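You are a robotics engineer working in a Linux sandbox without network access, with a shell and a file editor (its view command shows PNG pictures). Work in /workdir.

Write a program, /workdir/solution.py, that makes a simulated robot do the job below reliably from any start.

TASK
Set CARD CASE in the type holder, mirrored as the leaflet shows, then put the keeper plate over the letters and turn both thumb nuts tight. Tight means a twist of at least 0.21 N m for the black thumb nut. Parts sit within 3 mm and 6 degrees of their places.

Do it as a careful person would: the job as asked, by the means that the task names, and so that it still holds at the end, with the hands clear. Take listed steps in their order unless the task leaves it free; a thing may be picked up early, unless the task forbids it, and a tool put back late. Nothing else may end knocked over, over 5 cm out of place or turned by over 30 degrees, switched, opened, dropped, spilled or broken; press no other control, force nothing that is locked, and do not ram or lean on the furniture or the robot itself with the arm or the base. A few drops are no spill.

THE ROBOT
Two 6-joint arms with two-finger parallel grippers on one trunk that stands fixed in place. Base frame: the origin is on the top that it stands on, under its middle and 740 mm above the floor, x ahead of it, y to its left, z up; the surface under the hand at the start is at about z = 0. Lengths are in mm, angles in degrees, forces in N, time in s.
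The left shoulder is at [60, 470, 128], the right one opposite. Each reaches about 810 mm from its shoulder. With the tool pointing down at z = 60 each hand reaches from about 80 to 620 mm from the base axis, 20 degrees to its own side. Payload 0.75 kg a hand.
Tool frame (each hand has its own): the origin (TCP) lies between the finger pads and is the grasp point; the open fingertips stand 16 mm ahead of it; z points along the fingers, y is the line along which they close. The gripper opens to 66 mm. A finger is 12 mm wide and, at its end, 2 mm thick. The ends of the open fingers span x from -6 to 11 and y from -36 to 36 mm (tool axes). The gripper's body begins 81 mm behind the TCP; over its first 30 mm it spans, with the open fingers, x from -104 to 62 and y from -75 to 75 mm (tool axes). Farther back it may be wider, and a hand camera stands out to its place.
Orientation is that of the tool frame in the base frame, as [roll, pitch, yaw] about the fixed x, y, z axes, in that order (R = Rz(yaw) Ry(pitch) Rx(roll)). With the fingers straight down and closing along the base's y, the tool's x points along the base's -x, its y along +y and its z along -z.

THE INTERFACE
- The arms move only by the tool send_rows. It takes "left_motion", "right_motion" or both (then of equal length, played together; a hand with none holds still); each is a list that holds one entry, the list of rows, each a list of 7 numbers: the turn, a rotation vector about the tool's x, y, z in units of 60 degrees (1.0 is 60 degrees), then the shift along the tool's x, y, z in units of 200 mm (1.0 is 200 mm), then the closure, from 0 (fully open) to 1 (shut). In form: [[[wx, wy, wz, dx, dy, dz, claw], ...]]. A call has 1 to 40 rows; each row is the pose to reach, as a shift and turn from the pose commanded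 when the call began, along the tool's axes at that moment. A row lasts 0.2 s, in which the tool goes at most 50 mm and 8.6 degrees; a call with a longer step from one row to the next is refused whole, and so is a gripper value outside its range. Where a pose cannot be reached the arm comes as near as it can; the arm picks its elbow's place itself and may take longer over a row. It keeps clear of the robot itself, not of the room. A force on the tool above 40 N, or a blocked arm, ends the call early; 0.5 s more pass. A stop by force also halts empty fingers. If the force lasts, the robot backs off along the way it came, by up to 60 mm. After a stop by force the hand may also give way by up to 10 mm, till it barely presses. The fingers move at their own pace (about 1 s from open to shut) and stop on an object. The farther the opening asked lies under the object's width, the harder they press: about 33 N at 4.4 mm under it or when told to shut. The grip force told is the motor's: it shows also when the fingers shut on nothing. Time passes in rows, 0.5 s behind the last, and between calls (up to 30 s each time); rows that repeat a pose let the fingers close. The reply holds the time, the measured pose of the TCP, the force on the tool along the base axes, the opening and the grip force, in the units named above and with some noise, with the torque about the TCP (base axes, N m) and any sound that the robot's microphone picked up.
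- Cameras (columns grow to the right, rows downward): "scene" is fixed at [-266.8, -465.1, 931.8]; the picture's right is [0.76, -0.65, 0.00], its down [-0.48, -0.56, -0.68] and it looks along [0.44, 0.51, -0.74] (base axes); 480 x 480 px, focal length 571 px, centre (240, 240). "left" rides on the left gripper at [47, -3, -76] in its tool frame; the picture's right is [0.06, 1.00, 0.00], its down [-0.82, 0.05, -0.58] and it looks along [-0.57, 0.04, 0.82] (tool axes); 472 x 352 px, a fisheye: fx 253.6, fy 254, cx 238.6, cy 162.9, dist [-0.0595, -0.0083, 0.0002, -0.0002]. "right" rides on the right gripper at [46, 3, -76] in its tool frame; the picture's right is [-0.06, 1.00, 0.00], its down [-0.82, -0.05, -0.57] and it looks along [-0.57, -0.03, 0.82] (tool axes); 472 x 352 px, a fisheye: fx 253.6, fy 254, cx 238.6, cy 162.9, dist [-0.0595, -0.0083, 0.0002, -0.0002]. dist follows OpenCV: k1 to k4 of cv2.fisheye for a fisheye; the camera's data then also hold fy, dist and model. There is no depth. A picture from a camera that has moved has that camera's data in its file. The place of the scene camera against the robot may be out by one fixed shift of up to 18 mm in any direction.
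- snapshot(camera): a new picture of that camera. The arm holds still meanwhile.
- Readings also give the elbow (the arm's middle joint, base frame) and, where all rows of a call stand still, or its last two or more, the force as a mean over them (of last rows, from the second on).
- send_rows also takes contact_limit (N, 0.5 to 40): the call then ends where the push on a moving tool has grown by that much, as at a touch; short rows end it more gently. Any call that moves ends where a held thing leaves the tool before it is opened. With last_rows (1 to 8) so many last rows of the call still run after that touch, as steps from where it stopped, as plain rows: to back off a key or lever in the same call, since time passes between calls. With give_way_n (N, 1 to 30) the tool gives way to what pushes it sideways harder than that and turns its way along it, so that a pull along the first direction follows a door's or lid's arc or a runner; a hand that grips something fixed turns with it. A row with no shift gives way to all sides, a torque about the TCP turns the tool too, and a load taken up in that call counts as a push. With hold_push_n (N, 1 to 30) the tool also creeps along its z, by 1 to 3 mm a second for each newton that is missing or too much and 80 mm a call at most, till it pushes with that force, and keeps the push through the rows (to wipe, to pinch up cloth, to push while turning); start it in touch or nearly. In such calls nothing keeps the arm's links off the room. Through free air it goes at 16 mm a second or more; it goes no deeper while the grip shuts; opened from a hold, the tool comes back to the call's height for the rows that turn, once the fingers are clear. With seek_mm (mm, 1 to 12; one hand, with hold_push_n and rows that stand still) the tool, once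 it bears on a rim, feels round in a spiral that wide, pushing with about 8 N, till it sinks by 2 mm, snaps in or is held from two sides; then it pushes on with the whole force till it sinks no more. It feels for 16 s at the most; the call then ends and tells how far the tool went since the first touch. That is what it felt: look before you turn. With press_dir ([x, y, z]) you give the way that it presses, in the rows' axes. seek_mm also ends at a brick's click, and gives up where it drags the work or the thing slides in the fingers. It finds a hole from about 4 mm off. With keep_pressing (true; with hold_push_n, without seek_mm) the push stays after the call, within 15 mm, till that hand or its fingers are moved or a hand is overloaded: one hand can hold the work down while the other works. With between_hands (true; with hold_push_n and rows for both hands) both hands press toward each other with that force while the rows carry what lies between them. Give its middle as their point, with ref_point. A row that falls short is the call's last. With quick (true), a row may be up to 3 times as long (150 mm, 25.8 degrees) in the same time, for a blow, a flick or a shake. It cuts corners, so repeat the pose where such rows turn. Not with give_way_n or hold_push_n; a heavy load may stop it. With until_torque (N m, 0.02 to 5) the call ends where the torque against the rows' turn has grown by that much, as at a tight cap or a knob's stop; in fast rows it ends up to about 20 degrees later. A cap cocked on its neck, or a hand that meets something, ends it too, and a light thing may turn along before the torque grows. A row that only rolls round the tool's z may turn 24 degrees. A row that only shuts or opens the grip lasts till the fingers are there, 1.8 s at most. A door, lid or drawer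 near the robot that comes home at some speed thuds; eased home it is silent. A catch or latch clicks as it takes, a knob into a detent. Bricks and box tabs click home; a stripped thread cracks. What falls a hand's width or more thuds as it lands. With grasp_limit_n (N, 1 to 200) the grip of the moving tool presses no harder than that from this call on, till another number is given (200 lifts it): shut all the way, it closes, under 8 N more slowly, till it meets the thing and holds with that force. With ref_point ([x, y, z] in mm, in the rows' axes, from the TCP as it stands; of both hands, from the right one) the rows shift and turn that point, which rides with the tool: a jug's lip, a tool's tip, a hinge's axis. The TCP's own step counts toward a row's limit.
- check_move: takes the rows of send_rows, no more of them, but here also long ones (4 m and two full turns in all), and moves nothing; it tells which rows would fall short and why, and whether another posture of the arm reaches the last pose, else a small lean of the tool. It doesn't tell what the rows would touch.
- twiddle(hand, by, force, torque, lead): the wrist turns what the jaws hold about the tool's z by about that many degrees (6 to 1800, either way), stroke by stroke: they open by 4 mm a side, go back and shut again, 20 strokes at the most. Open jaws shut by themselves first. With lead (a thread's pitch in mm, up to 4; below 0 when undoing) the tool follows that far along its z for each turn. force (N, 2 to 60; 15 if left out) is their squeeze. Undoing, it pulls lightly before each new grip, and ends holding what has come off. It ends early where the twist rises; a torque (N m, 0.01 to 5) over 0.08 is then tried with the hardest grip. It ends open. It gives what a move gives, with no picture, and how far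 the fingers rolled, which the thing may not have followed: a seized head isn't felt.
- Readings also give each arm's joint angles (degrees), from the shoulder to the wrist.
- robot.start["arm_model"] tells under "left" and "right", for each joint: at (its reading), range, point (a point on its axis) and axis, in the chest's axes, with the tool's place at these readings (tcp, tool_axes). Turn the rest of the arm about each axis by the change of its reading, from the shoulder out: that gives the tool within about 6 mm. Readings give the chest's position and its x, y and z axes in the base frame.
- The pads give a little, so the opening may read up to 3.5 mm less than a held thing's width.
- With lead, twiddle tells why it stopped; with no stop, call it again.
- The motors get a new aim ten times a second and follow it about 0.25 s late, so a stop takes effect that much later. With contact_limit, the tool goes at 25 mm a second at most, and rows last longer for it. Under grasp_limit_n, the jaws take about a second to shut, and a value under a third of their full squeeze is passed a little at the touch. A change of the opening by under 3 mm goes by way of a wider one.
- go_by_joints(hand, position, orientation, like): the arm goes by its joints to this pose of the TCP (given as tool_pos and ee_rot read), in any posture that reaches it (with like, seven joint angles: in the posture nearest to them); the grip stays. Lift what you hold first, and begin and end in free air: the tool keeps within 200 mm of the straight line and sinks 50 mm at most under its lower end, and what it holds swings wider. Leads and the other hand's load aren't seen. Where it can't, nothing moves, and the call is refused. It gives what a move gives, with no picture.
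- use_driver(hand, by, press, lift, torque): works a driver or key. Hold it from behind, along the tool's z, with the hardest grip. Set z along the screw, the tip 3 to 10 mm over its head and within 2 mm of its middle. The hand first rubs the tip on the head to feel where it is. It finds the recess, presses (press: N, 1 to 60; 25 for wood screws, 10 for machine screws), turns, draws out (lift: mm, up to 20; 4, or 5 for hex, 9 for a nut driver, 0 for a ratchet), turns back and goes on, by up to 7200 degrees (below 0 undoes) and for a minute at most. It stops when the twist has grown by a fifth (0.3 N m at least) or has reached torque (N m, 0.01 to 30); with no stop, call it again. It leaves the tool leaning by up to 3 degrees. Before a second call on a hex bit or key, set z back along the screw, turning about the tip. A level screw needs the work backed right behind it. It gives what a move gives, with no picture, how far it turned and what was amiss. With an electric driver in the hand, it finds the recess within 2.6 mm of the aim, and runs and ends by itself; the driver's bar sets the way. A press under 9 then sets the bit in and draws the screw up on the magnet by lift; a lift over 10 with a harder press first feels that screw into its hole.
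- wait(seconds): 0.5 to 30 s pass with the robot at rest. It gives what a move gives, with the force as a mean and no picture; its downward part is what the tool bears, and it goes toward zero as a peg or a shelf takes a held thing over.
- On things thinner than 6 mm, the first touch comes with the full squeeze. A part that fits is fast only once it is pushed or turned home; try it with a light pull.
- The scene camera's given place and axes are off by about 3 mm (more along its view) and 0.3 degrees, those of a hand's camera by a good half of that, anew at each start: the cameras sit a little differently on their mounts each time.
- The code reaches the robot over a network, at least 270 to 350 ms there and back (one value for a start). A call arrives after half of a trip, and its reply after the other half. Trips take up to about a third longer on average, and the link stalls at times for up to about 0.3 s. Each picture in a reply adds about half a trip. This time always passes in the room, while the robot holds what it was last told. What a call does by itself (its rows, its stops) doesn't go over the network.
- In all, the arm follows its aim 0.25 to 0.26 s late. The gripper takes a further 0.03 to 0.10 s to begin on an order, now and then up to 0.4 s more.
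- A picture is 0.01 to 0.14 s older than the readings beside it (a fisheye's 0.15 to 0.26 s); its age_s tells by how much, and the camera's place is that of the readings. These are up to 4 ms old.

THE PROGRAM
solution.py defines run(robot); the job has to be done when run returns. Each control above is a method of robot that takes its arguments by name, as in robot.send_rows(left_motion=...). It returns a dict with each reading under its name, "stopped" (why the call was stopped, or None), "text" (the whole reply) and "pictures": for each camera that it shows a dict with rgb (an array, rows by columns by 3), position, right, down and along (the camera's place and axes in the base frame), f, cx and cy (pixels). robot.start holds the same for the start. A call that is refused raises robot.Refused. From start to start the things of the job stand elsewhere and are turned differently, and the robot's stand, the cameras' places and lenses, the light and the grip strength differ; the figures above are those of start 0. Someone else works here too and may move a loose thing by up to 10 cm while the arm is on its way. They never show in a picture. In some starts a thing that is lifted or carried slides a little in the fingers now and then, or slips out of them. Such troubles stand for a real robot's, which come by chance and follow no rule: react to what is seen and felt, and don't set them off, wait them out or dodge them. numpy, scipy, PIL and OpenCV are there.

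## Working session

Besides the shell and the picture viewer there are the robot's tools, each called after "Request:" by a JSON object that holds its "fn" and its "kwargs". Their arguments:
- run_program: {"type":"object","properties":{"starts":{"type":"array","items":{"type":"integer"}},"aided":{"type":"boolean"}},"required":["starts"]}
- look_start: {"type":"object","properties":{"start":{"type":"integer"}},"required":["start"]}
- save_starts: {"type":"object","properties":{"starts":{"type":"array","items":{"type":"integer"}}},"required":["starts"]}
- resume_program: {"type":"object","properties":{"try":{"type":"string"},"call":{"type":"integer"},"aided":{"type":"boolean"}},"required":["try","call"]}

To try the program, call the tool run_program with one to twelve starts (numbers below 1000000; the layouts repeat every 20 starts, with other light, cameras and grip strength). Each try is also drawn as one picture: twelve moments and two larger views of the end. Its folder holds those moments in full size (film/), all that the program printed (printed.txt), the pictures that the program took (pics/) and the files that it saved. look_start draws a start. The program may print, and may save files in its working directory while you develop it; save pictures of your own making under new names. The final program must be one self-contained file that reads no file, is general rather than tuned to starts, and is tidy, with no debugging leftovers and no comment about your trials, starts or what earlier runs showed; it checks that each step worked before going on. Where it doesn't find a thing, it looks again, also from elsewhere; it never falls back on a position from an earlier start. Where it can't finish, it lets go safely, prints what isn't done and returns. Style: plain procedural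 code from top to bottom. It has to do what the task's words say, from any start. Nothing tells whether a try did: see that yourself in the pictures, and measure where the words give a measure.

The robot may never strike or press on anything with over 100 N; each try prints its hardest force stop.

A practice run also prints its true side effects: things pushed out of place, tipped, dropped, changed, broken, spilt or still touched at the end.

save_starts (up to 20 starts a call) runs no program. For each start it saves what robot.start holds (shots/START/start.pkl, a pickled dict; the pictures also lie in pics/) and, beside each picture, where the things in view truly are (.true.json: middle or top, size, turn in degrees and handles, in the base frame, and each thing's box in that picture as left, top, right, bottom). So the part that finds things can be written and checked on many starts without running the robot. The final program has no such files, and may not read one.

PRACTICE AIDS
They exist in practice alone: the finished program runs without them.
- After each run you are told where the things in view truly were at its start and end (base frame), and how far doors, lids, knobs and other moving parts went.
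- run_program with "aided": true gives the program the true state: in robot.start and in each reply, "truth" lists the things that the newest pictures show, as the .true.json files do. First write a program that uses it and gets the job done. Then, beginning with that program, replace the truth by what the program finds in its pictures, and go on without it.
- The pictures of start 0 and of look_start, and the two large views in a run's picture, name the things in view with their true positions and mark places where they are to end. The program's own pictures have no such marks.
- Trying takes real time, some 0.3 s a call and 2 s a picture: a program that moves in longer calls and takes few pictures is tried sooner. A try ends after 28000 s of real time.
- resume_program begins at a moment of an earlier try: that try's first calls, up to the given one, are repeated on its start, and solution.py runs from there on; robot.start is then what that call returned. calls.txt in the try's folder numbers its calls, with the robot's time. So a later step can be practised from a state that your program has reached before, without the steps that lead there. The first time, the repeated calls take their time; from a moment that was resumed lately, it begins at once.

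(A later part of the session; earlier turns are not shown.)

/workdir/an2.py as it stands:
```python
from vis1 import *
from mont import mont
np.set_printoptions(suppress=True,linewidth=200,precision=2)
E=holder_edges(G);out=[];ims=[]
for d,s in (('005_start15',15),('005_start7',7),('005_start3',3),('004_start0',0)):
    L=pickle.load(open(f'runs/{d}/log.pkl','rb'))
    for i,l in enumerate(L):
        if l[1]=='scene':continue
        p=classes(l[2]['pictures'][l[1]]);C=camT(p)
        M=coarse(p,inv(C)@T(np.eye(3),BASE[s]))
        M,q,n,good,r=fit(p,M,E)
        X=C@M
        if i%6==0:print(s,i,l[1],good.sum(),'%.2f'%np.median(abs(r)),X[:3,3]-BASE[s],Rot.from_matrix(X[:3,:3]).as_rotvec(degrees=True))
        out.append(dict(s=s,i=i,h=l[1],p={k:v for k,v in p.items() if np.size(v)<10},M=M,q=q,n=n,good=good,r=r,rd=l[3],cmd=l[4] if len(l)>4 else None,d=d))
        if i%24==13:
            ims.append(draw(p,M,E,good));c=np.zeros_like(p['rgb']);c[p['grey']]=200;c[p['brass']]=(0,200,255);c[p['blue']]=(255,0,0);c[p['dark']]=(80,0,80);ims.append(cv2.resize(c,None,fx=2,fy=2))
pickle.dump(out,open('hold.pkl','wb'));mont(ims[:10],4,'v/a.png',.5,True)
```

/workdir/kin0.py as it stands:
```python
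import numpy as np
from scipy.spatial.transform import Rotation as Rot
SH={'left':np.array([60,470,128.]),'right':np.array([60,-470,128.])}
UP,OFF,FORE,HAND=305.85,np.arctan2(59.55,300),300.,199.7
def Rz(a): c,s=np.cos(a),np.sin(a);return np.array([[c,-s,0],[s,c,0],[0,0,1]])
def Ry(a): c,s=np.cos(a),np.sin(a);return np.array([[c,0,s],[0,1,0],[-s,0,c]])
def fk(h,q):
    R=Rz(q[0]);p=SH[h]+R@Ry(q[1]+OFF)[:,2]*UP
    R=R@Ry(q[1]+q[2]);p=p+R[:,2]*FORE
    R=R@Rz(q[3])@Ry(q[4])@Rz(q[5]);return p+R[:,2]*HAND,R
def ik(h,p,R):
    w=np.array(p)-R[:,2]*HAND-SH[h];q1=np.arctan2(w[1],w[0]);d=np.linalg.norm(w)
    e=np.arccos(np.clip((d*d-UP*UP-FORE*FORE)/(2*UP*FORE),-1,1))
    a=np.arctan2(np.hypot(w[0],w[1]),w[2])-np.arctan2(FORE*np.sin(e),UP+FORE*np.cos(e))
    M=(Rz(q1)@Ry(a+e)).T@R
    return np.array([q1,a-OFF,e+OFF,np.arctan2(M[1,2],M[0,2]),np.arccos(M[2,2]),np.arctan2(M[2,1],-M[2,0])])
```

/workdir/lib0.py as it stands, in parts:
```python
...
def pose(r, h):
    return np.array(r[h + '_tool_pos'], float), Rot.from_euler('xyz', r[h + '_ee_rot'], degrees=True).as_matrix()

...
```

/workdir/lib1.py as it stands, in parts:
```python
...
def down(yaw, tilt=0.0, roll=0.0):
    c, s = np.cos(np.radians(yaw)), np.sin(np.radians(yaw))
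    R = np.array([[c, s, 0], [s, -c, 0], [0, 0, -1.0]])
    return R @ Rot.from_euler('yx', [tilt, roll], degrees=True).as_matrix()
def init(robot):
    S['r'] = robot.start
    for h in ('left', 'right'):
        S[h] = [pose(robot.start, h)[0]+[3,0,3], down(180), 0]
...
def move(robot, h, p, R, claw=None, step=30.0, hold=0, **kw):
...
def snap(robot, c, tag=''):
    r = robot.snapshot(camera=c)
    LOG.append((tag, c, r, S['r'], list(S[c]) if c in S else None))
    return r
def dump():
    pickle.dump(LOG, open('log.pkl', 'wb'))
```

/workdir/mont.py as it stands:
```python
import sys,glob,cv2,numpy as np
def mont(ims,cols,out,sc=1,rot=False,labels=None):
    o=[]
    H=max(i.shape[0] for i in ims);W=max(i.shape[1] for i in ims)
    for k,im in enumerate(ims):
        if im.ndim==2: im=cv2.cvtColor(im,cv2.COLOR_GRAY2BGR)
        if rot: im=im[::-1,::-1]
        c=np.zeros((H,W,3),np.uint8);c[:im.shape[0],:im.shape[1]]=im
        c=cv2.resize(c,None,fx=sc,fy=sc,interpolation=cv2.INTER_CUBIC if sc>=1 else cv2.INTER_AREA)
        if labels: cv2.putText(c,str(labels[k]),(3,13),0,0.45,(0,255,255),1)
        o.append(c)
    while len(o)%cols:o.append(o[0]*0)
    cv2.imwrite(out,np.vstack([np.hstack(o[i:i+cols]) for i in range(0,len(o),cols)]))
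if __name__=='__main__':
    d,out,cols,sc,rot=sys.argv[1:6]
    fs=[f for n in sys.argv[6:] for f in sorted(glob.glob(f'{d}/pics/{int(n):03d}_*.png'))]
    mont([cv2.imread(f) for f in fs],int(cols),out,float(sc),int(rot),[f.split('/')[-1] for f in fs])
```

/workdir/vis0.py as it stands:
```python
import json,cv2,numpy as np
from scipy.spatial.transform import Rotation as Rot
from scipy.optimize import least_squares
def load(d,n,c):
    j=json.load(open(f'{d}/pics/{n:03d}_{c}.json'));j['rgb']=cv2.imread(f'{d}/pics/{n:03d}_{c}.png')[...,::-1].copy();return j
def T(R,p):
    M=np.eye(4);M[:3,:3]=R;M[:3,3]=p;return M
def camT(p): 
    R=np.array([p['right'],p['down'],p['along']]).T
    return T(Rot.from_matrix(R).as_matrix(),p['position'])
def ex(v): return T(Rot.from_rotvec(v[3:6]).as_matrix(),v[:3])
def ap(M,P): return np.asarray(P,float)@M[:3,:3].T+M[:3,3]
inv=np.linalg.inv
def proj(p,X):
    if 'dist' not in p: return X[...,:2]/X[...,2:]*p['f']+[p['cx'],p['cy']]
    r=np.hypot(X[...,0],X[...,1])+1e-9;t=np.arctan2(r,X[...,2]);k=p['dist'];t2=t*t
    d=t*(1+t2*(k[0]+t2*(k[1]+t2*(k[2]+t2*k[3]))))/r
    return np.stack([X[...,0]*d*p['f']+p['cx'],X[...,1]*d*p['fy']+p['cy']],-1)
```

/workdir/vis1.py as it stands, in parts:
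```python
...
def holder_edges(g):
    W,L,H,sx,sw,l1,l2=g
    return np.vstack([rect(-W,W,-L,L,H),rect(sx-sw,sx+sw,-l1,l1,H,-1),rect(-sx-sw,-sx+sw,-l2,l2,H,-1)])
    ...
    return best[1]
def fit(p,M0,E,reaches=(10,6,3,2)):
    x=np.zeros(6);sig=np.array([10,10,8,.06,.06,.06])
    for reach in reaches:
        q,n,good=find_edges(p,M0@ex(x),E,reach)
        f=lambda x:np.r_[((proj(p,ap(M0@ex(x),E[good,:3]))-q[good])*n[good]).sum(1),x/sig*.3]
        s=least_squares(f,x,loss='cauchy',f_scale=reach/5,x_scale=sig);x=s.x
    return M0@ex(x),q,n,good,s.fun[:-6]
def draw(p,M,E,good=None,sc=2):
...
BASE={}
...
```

View /workdir/v/a.png

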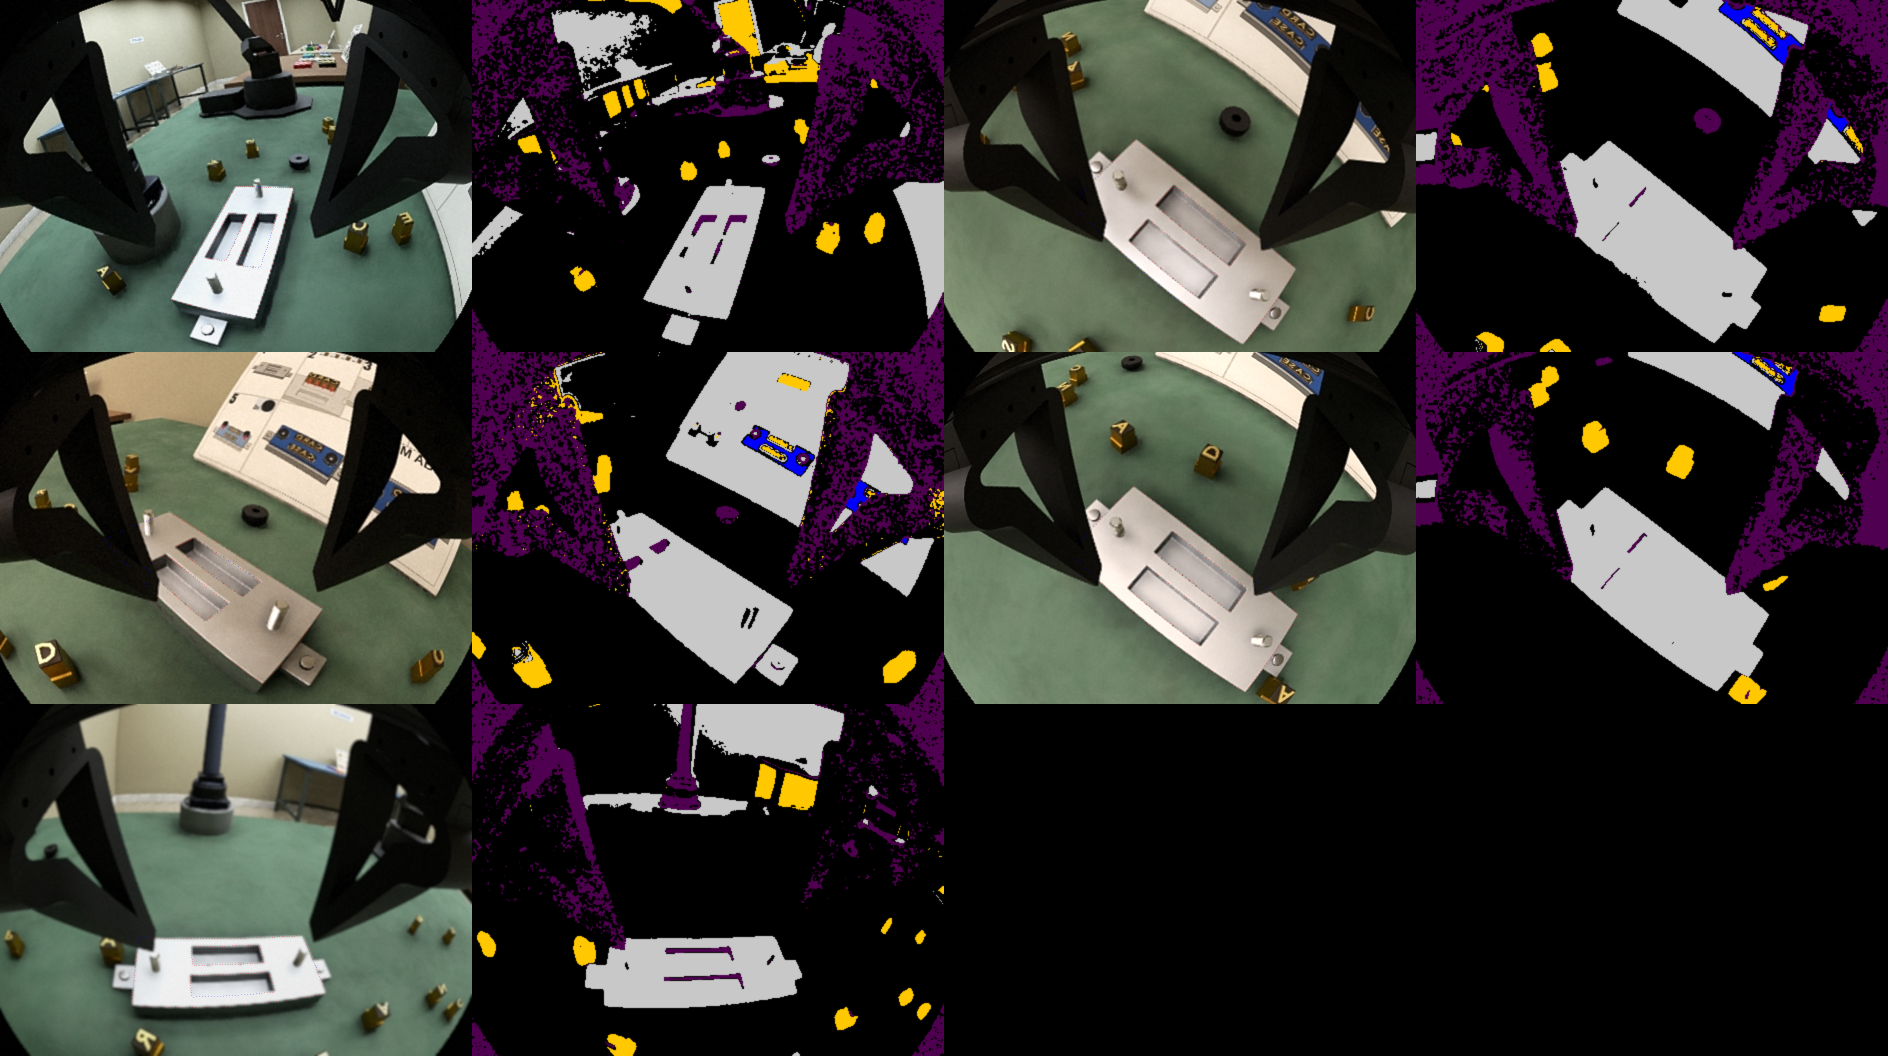

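```bash
cd /workdir; python3 - <<'E'
s=open('vis1.py').read()
s=s.replace("reaches=(10,6,3,2)","reaches=(10,8,6,4,3,2,2)").replace("x/sig*.3]","x/sig*.3]")
s=s.replace("""        f=lambda x:np.r_[((proj(p,ap(M0@ex(x),E[good,:3]))-q[good])*n[good]).sum(1),x/sig*.3]
        s=least_squares(f,x,loss='cauchy',f_scale=reach/5,x_scale=sig);x=s.x
    return M0@ex(x),q,n,good,s.fun[:-6]""","""        f=lambda x:((proj(p,ap(M0@ex(x),E[good,:3]))-q[good])*n[good]).sum(1)
        r=f(x);J=np.array([f(x+np.eye(6)[k]*sig*1e-3)-r for k in range(6)]).T*1e3;d=np.zeros(6)
        for it in range(6):
            w=1/(1+((r+J@d)/(reach*reach/12))**2)/(reach*reach/6)**2
            d=-np.linalg.solve((J.T*w)@J+np.eye(6),(J.T*w)@r+x/sig)
        x=x+d*sig
    return M0@ex(x),q,n,good,f(x)""")
open('vis1.py','w').write(s)
E
python3 an2.py | awk '{print}' | tail -18; cat > an3.py <<'E'
from vis1 import *
from kin0 import *
from lib0 import pose
np.set_printoptions(suppress=True,linewidth=200,precision=2)
O=pickle.load(open('hold.pkl','rb'))
print(sorted(o['good'].sum().item() for o in O)[:10])
E=holder_edges(G)
# per-edge offsets in mm, poses marginalised
key=[tuple(np.r_[e[3:5],(e[:2]*abs(e[3:5])).sum(), np.sign(e[0])*(abs(e[4])>0)*(abs(e[1])<40)].round(1).tolist()) for e in E];K=sorted(set(key));idx=np.array([K.index(k) for k in key])
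A=np.zeros((len(K),)*2);b=np.zeros(len(K))
for o in O:
    g=o['good'].copy();p=o['p'];cam=inv(o['M'])[:3,3]
    facing=((cam-E[:,:3])*E[:,3:]).sum(1)/cam[2]
    g&=(facing>.15)|(np.arange(len(E))<176)
    f=lambda x,e=0:((proj(p,ap(o['M']@ex(x),E[g,:3]+e*E[g,3:]))-o['q'][g])*o['n'][g]).sum(1)
    r=f(np.zeros(6));J=np.array([f(np.eye(6)[k]*1e-4)-r for k in range(6)]).T*1e4
    Je=np.eye(len(K))[idx[g]]*((f(np.zeros(6),.01)-r)*100)[:,None]
    w=1/np.sqrt(1+(r/.5)**2);J*=w[:,None];Je*=w[:,None];r=r*w
    P=np.eye(len(r))-J@np.linalg.pinv(J);A+=Je.T@P@Je;b+=Je.T@P@r
x=-np.linalg.solve(A+np.diag([1e6 if abs(k[2])>33 else 1 for k in K]),b)
for k,v in zip(K,x):print(k,round(k[2]+v*(k[0]+k[1]),2))
E
python3 an3.py
```

```text
7 12 left 289 0.15 [ 7.07 -3.95 -3.32] [ 0.11 -3.06 -1.99]
7 18 left 119 0.10 [ 5.07 -2.23 -6.09] [ 1.13 -2.6  -1.27]
7 24 right 90 0.10 [-7.92 24.74  2.72] [ 4.66 -0.12  1.14]
7 30 right 218 0.20 [-9.57 23.49 11.5 ] [ 1.48  0.04 -0.53]
7 36 right 101 0.10 [ 9.7  54.92 -9.21] [ 6.23 -0.47 -0.43]
7 42 right 256 0.19 [-8.35 20.03  1.25] [ 4.75 -0.21  1.1 ]
3 0 left 288 0.19 [ 1.91 -8.5  -6.76] [-0.29 -2.78 -1.56]
3 6 left 317 0.12 [  3.55  -6.3  -10.42] [ 0.39 -2.46 -0.67]
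3 12 left 317 0.16 [  3.22 -10.41  -6.02] [-0.37 -2.91 -1.33]
3 18 left 311 0.19 [  3.52 -11.83  -4.2 ] [-0.62 -3.54 -2.01]
3 24 right 273 0.19 [ 2.6  -6.89 -3.69] [-1.08 -0.28 -1.62]
3 30 right 310 0.26 [ 1.78 -7.4  -1.67] [-1.48 -0.79 -1.47]
3 36 right 266 0.25 [ 1.76 -4.37 -3.9 ] [-0.89  0.56 -1.26]
3 42 right 254 0.16 [ 1.8  -6.75 -1.41] [-1.33 -0.57 -1.61]
0 0 left 268 0.18 [10.92  3.54 -0.36] [ 1.57 -3.13 -0.7 ]
0 6 left 272 0.18 [10.97  3.67 -0.61] [ 1.6  -3.08 -0.7 ]
0 12 left 269 0.21 [10.26  3.21 -0.02] [ 1.66 -2.93 -0.83]
0 18 left 274 0.20 [11.17  3.54 -0.58] [ 1.64 -3.07 -0.68]
[29, 35, 43, 90, 101, 119, 138, 152, 152, 161]
(-1.0, 0.0, -34.0, -0.0) -34.0
(-1.0, 0.0, -5.0, -0.0) -5.35
(-1.0, 0.0, 25.0, 0.0) 24.75
(0.0, -1.0, -78.0, -0.0) -78.0
(0.0, -1.0, 30.5, -1.0) 30.27
(0.0, -1.0, 32.7, 1.0) 32.59
(0.0, 1.0, -32.7, 1.0) -32.53
(0.0, 1.0, -30.5, -1.0) -30.43
(0.0, 1.0, 78.0, -0.0) 78.0
(1.0, 0.0, -25.0, -0.0) -25.07
(1.0, 0.0, 5.0, 0.0) 4.9
(1.0, 0.0, 34.0, 0.0) 34.0
```

```bash
cd /workdir; cat > an4.py <<'E'
from vis1 import *
from kin0 import *
from lib0 import pose
np.set_printoptions(suppress=True,linewidth=200,precision=2)
O=[o for o in pickle.load(open('hold.pkl','rb')) if o['good'].sum()>235]
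def frames(h,q):
    R1=Rz(q[0]);p1=SH[h];p2=p1+R1@Ry(q[1]+OFF)[:,2]*UP;R3=R1@Ry(q[1]+q[2]);p3=p2+R3[:,2]*FORE;R4=R3@Rz(q[3]);R6=R4@Ry(q[4])@Rz(q[5])
    return [p1,p1,p2,p3,p3,p3],[R1[:,2],R1[:,1],R1[:,1],R3[:,2],R4[:,1],R6[:,2]],R6
def grav(h,q):
    P,A,R=frames(h,q)
    ms=[(0.8,P[1]*.35+P[2]*.65,1),(0.75,(P[2]+P[3])/2,2),(0.7,P[3]+R[:,2]*90,5)]
    return np.array([sum(np.cross(c-P[j],[0,0,-9.8*m])@A[j] for m,c,k in ms if j<=k)/1000 for j in range(6)])
for s,h in ((15,'left'),(7,'left'),(7,'right'),(3,'left'),(3,'right'),(0,'left')):
    D=[o for o in O if o['s']==s and o['h']==h]
    Q=[ik(h,*pose(o['rd'],h)) for o in D]
    Ts=[T(*pose(o['rd'],h)[::-1]) for o in D]
    X=[inv(t)@camT(o['p']) for t,o in zip(Ts,D)];X0=T(Rot.from_matrix([x[:3,:3] for x in X]).mean().as_matrix(),np.mean([x[:3,3] for x in X],0))
    Q=[ik(h,(camT(o['p'])@inv(X0))[:3,3],(camT(o['p'])@inv(X0))[:3,:3]) for o in D]
    Gv=[grav(h,q) for q in Q]
    for mode in (0,1):
        sig=np.r_[[.04]*6,[.02*mode+1e-9]*6,1.5,1.5,1.5,.003,.003,.003,1,1,2,1e-9,1e-9,.003]
        def res(z):
            x=z*sig;r=[]
            for o,q,g in zip(D,Q,Gv):
                C=T(*fk(h,q+x[:6]+x[6:12]*g)[::-1])@X0@ex(x[12:18])
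                Y=inv(T(np.eye(3),BASE[s])@ex(x[18:]))@C@o['M']
                r+=[*(ap(Y,[0,0,18])-[0,0,18])/.5,*Rot.from_matrix(Y[:3,:3]).as_rotvec(degrees=True)/.2]
            return np.r_[r,z]
        f=least_squares(res,np.zeros(len(sig)));x=f.x*sig
        print(s,h,len(D),'rms',f.fun[:-len(sig)].reshape(-1,6).std(0)*[.5,.5,.5,.2,.2,.2],'off',np.degrees(x[:6]),'k',np.degrees(x[7:11]),'cam',x[12:15],'H',x[18:21],np.degrees(x[23:]))
    if s==0: print((f.fun[:-len(sig)].reshape(-1,6)*[.5,.5,.5,.2,.2,.2]))
E
python3 an4.py
```

```text
15 left 9 rms [0.18 0.15 0.19 0.05 0.07 0.03] off [-0.8  -0.16 -0.44  2.06  1.14 -3.18] k [-0. -0. -0.  0.] cam [ 0.43 -0.3  -1.06] H [ 0.14  0.16 -0.36] [-0.03]
15 left 9 rms [0.15 0.14 0.2  0.06 0.06 0.04] off [-0.77 -0.18 -0.32  1.95  1.16 -3.16] k [ 0.   -0.05  0.49  0.18] cam [ 0.33 -0.48 -0.86] H [ 0.15  0.17 -0.44] [-0.04]
7 left 18 rms [0.32 0.42 0.5  0.14 0.28 0.09] off [ 1.23 -0.39  0.08 -3.18  1.23 -0.21] k [-0.  0.  0. -0.] cam [ 1.93  2.24 -1.53] H [-0.22 -1.07  0.33] [0.13]
7 left 18 rms [0.32 0.43 0.5  0.13 0.27 0.09] off [ 1.23 -0.68 -0.22 -3.17  1.3  -0.23] k [0.03 0.12 0.53 0.37] cam [ 1.95  1.72 -0.91] H [-0.44 -0.65  0.09] [0.14]
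7 right 13 rms [0.52 0.51 0.56 0.24 0.35 0.16] off [-0.54  1.31 -1.19 -1.75  4.75  1.06] k [ 0.  0. -0. -0.] cam [ 0.48  1.48 -1.9 ] H [-1.95 -2.64 -3.98] [-0.29]
7 right 13 rms [0.51 0.46 0.46 0.24 0.36 0.16] off [-0.58  1.54 -3.81 -1.74  4.67  1.03] k [-0.02  0.82 -0.26 -0.54] cam [ 0.51  1.71 -2.41] H [-1.79 -2.31 -4.32] [-0.28]
3 left 20 rms [0.34 0.41 0.65 0.12 0.37 0.07] off [ 1.28 -0.23 -0.38 -2.4   2.31 -0.42] k [ 0. -0.  0.  0.] cam [-0.2   0.04 -3.83] H [-2.12  0.99  1.11] [0.37]
3 left 20 rms [0.38 0.39 0.66 0.12 0.36 0.07] off [ 1.31  0.04 -1.06 -2.43  2.34 -0.39] k [-0.02  0.16  0.51  0.75] cam [-0.23 -0.77 -2.66] H [-1.84  0.61 -0.5 ] [0.35]
3 right 23 rms [0.28 0.31 0.93 0.36 0.79 0.1 ] off [ 0.36  0.32 -0.03  0.25 -1.46 -0.99] k [ 0. -0. -0.  0.] cam [ 0.    2.03 -1.44] H [ 0.59  2.12 -1.53] [-0.15]
3 right 23 rms [0.3  0.32 0.91 0.36 0.78 0.1 ] off [ 0.36 -0.53 -0.27  0.25 -1.44 -0.99] k [ 0.06  0.2   0.2  -0.47] cam [ 0.02  2.1  -1.55] H [-0.15  0.84  0.05] [-0.15]
0 left 20 rms [0.15 0.13 0.12 0.04 0.08 0.02] off [ 0.83 -0.37  0.43 -3.71 -0.21  1.53] k [ 0. -0. -0.  0.] cam [ 0.03 -0.4  -0.13] H [-0.03 -0.09  0.04] [0.01]
0 left 20 rms [0.15 0.13 0.12 0.04 0.08 0.02] off [ 0.82 -0.36  0.07 -3.71 -0.22  1.52] k [-0.    0.13 -0.04  0.02] cam [ 0.07 -0.37 -0.13] H [-0.04 -0.07  0.01] [0.01]
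[[-0.14  0.   -0.08 -0.07 -0.05 -0.  ]
 [ 0.07  0.18  0.04 -0.01 -0.   -0.01]
 [-0.32 -0.1  -0.04  0.01 -0.06 -0.  ]
 [-0.29  0.25  0.31  0.09 -0.07 -0.06]
 [-0.12 -0.12 -0.1   0.   -0.01  0.01]
 [ 0.09 -0.21 -0.06 -0.07 -0.05  0.01]
 [ 0.12  0.12 -0.09 -0.06 -0.02  0.01]
 [-0.02 -0.15  0.07 -0.01 -0.06  0.01]
 [ 0.12  0.11  0.06  0.03 -0.14  0.01]
 [ 0.08 -0.05  0.02  0.08 -0.04  0.05]
 [ 0.25  0.07  0.06 -0.01  0.01 -0.01]
 [ 0.04  0.16 -0.16  0.04  0.15 -0.  ]
 [-0.01  0.08 -0.15  0.06  0.1  -0.03]
 [-0.19 -0.1  -0.    0.01  0.1  -0.01]
 [ 0.16 -0.17  0.25  0.    0.12 -0.01]
 [ 0.06 -0.05 -0.   -0.01 -0.01  0.02]
 [-0.04 -0.12  0.1  -0.03  0.08 -0.02]
 [ 0.03  0.03 -0.13  0.01 -0.13  0.02]
 [ 0.21 -0.03 -0.08 -0.01  0.02  0.03]
 [-0.11  0.08 -0.01 -0.01  0.01 -0.01]]
```

```bash
cd /workdir; cat kin0.py lib1.py > solution.py; cat >> solution.py <<'E'
def run(robot):
    init(robot)
    T=robot.start['truth']
    move(robot,'right',[250,-400,220],down(200))
    for h,y0 in (('left',90),('right',270)):
        sg=1 if h=='left' else -1
        move(robot,h,[250,220*sg,170],down(y0))
        for t in T:
            c=np.array(t['centre'])
            if c[1]*sg<0 or np.hypot(*c[:2])<150 or 'rest' in t['name'] or 'leaf' in t['name']: continue
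            yaw=np.degrees(np.arctan2(*(SH[h]-c)[1::-1]))
            move(robot,h,[*c[:2],110],down(yaw))
            if 'plate' in t['name']:
                for dy,tilt,z in ((0,0,120),(0,30,130),(-45,30,120),(-45,0,100),(-45,-20,80),(45,-20,80),(45,20,130)):
                    move(robot,h,[*c[:2],z],down(yaw+dy,tilt),hold=2);snap(robot,h,t)
            else:
                for dy,tilt,z in ((0,0,50),(0,30,50),(0,-35,45)):
                    move(robot,h,[*c[:2],z],down(yaw+dy,tilt),hold=2);snap(robot,h,t)
            move(robot,h,[*c[:2],110],down(yaw))
        move(robot,h,[250,220*sg,170],down(y0))
        for cl in (0.25,0.5,0.65,0.77,1,0):
            r=move(robot,h,[250,220*sg,170],down(y0),claw=cl,hold=6);snap(robot,h,'claw');print(cl,r[h+'_gripper_width'],r[h+'_grasp_force'])
        move(robot,h,[250,400*sg,220],down(180))
    move(robot,'right',[250,-90,170],down(180))
    move(robot,'left',[250,200,170],down(90,-50))
    move(robot,'left',[250,10,150],down(90,-55),hold=2);snap(robot,'left','grip')
    move(robot,'left',[250,100,150],down(90,-55))
    move(robot,'right',[250,-90,170],down(270),claw=0.7)
    move(robot,'left',[250,20,150],down(90,-55),hold=2);snap(robot,'left','grip')
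    dump()
E
```

```text
(no output)
```

Request:
{"fn": "run_program", "kwargs": {"starts": [0,8], "aided": true}}

```text
start 0: the program ran to its end; ended at 197 s after 132 calls; force stops 2, the hardest at 57 N; side effects: none; picture: runs/006_start0/film.png
truly, at the start (base frame, mm): brass letter c block middle [128.0, 160.0, 13.0], turned -141.0 degrees; brass letter a block middle [102.0, 69.0, 13.0], turned 142.0 degrees; brass letter r block middle [188.0, 445.0, 13.0], turned 13.0 degrees; brass letter d block middle [123.0, -121.0, 13.0], turned 70.0 degrees; brass letter c block middle [319.0, 71.0, 13.0], turned 107.0 degrees; brass letter a block middle [300.0, -9.0, 13.0], turned -175.0 degrees; brass letter s block middle [175.0, -43.0, 13.0], turned -72.0 degrees; brass letter e block middle [233.0, 368.0, 13.0], turned -156.0 degrees; blue keeper plate middle [268.0, -257.0, 18.0], turned -4.0 degrees; black thumb nut middle [260.0, -46.0, 8.0], turned -177.0 degrees; black thumb nut middle [329.0, 252.0, 8.0], turned 96.0 degrees; brass letter n block middle [310.0, 335.0, 13.0], turned -94.0 degrees; plate rest middle [268.0, -257.0, 7.0], turned -95.0 degrees; leaflet middle [489.0, 102.0, 133.0], turned -94.0 degrees; brass letter p block middle [215.0, -125.0, 13.0], turned -85.0 degrees
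truly, at the end (base frame, mm): brass letter c block middle [128.0, 160.0, 13.0], turned -141.0 degrees; brass letter a block middle [102.0, 69.0, 13.0], turned 142.0 degrees; brass letter r block middle [188.0, 445.0, 13.0], turned 13.0 degrees; brass letter d block middle [123.0, -121.0, 13.0], turned 70.0 degrees; brass letter c block middle [319.0, 71.0, 13.0], turned 107.0 degrees; brass letter a block middle [300.0, -9.0, 13.0], turned -175.0 degrees; brass letter s block middle [175.0, -43.0, 13.0], turned -72.0 degrees; brass letter e block middle [233.0, 368.0, 13.0], turned -156.0 degrees; blue keeper plate middle [268.0, -257.0, 18.0], turned -4.0 degrees; black thumb nut middle [260.0, -46.0, 8.0], turned -177.0 degrees; black thumb nut middle [329.0, 252.0, 8.0], turned 96.0 degrees; brass letter p block middle [215.0, -125.0, 13.0], turned -85.0 degrees; plate rest middle [268.0, -257.0, 7.0], turned -95.0 degrees; leaflet middle [489.0, 102.0, 133.0], turned -94.0 degrees; brass letter n block middle [310.0, 335.0, 13.0], turned -94.0 degrees
unreachable [128. 160.  45.] [-78. -10. 149.  -0.   6.   0.]
unreachable [188. 445.  45.] [-11. -78. 176.   0.  48.  -0.]
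stopped in row 12 (left hand): the force on the tool passed its limit at 57 N (the readings are from after the stop); the commanded pose is now the measured one
stopped in row 3 (left hand): the force on the tool passed its limit at 54 N (the readings are from after the stop); the commanded pose is now the measured one
unreachable [319.  71.  45.] [-57.  15. 116.  -0.  15.   0.]
unreachable [233. 368.  45.] [-31. -40. 169.   0.  16.  -0.]
unreachable [329. 252.  45.] [-39.  -5. 143.   0.   7.  -0.]
unreachable [310. 335.  45.] [-28. -17. 155.  -0.   7.   0.]
0.25 50.0 0.1
0.5 33.0 0.1
0.65 23.1 0.1
0.77 15.0 0.1
1 0.0 26.0
0 66.0 0.2
unreachable [ 123. -121.   45.] [ 80.  -4. 142.  -0.   7.   0.]
unreachable [300.  -9.  50.] [ 62.  70.  11.   0. 129.   0.]
unreachable [175. -43.  45.] [ 75.  10. 124.  -0.  12.   0.]
unreachable [260. -46.  45.] [ 65.  14. 118.  -0.  14.   0.]
unreachable [ 215. -125.   45.] [ 66.  -0. 137.   0.   8.  -0.]
0.25 50.0 0.1
0.5 33.0 0.1
0.65 23.1 0.0
0.77 15.0 0.0
1 0.0 25.8
0 66.0 0.2

start 8: the program ran to its end; ended at 205 s after 132 calls; force stops 0; side effects: none; picture: runs/006_start8/film.png
truly, at the start (base frame, mm): brass letter c block middle [294.0, 237.0, 13.0], turned 70.0 degrees; brass letter a block middle [282.0, 341.0, 13.0], turned 38.0 degrees; brass letter r block middle [173.0, 62.0, 13.0], turned 40.0 degrees; brass letter d block middle [277.0, 189.0, 13.0], turned 70.0 degrees; brass letter c block middle [152.0, 14.0, 13.0], turned 65.0 degrees; brass letter a block middle [93.0, 71.0, 13.0], turned -91.0 degrees; brass letter s block middle [413.0, 203.0, 13.0], turned -29.0 degrees; brass letter e block middle [429.0, 139.0, 13.0], turned -114.0 degrees; blue keeper plate middle [241.0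, -289.0, 18.0], turned 32.0 degrees; black thumb nut middle [378.0, -154.0, 8.0], turned -65.0 degrees; black thumb nut middle [358.0, -33.0, 8.0], turned -107.0 degrees; brass letter p block middle [265.0, -175.0, 13.0], turned -85.0 degrees; brass letter n block middle [360.0, 285.0, 13.0], turned -94.0 degrees; leaflet middle [582.0, 124.0, 133.0], turned -84.0 degrees; plate rest middle [241.0, -289.0, 7.0], turned -59.0 degrees
truly, at the end (base frame, mm): brass letter c block middle [294.0, 237.0, 13.0], turned 70.0 degrees; brass letter a block middle [282.0, 341.0, 13.0], turned 38.0 degrees; brass letter r block middle [173.0, 62.0, 13.0], turned 40.0 degrees; brass letter d block middle [277.0, 189.0, 13.0], turned 70.0 degrees; brass letter c block middle [152.0, 14.0, 13.0], turned 65.0 degrees; brass letter a block middle [93.0, 71.0, 13.0], turned -91.0 degrees; brass letter s block middle [413.0, 203.0, 13.0], turned -29.0 degrees; brass letter e block middle [429.0, 139.0, 13.0], turned -114.0 degrees; blue keeper plate middle [241.0, -289.0, 18.0], turned 32.0 degrees; black thumb nut middle [378.0, -154.0, 8.0], turned -65.0 degrees; black thumb nut middle [358.0, -33.0, 8.0], turned -107.0 degrees; brass letter p block middle [265.0, -175.0, 13.0], turned -85.0 degrees; plate rest middle [241.0, -289.0, 7.0], turned -59.0 degrees; brass letter n block middle [360.0, 285.0, 13.0], turned -94.0 degrees; leaflet middle [586.0, 123.0, 133.0], turned -84.0 degrees
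unreachable [294. 237.  45.] [-45.  -8. 147.  -0.   6.   0.]
unreachable [282. 341.  45.] [-30. -23. 160.   0.   8.  -0.]
unreachable [173.  62.  45.] [-75.   7. 128.   0.  11.  -0.]
unreachable [277. 189.  45.] [-52.  -4. 142.  -0.   7.   0.]
unreachable [152.  14.  45.] [-79.  13. 118.   0.  14.  -0.]
unreachable [413. 203.  45.] [-37.  10. 123.   0.  12.   0.]
unreachable [429. 139.  50.] [-42.  64.  22.  -0. 124.  -0.]
unreachable [360. 285.  45.] [-32.  -4. 142.  -0.   7.   0.]
0.25 50.1 0.1
0.5 33.0 0.0
0.65 23.0 0.1
0.77 15.0 0.0
1 0.0 25.6
0 66.0 0.0
unreachable [ 378. -154.   45.] [ 45.  11. 122.   0.  12.  -0.]
unreachable [358. -33.  50.] [ 56.  70.  11.  -0. 129.   0.]
unreachable [ 265. -175.   45.] [ 55.  -3. 141.   0.   7.  -0.]
0.25 50.1 0.0
0.5 33.0 0.0
0.65 23.0 0.0
0.77 15.0 0.1
1 0.0 25.7
0 66.0 0.1
```

```bash
cd /workdir; python3 - <<'E'
import pickle,cv2,numpy as np
from mont import mont
L=pickle.load(open(f'runs/006_start8/log.pkl','rb'))
g=lambda l:(255*(l[2]['pictures'][l[1]]['rgb'][...,::-1]/255.)**.55).astype(np.uint8)
ims=[g(l) for l in L if l[0]=='grip']+[g(l) for l in L if l[0]=='claw'][3:5]
mont(ims,2,'v/a.png',2,True)
L+=pickle.load(open(f'runs/006_start0/log.pkl','rb'))
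ims=[l[2]['pictures'][l[1]]['rgb'][40:240,160:320,::-1] for l in L if isinstance(l[0],dict) and 'plate' not in l[0]['name']]
mont(ims,12,'v/b.png',1,True,list(range(len(ims))))
E
```

```text
(no output)
```

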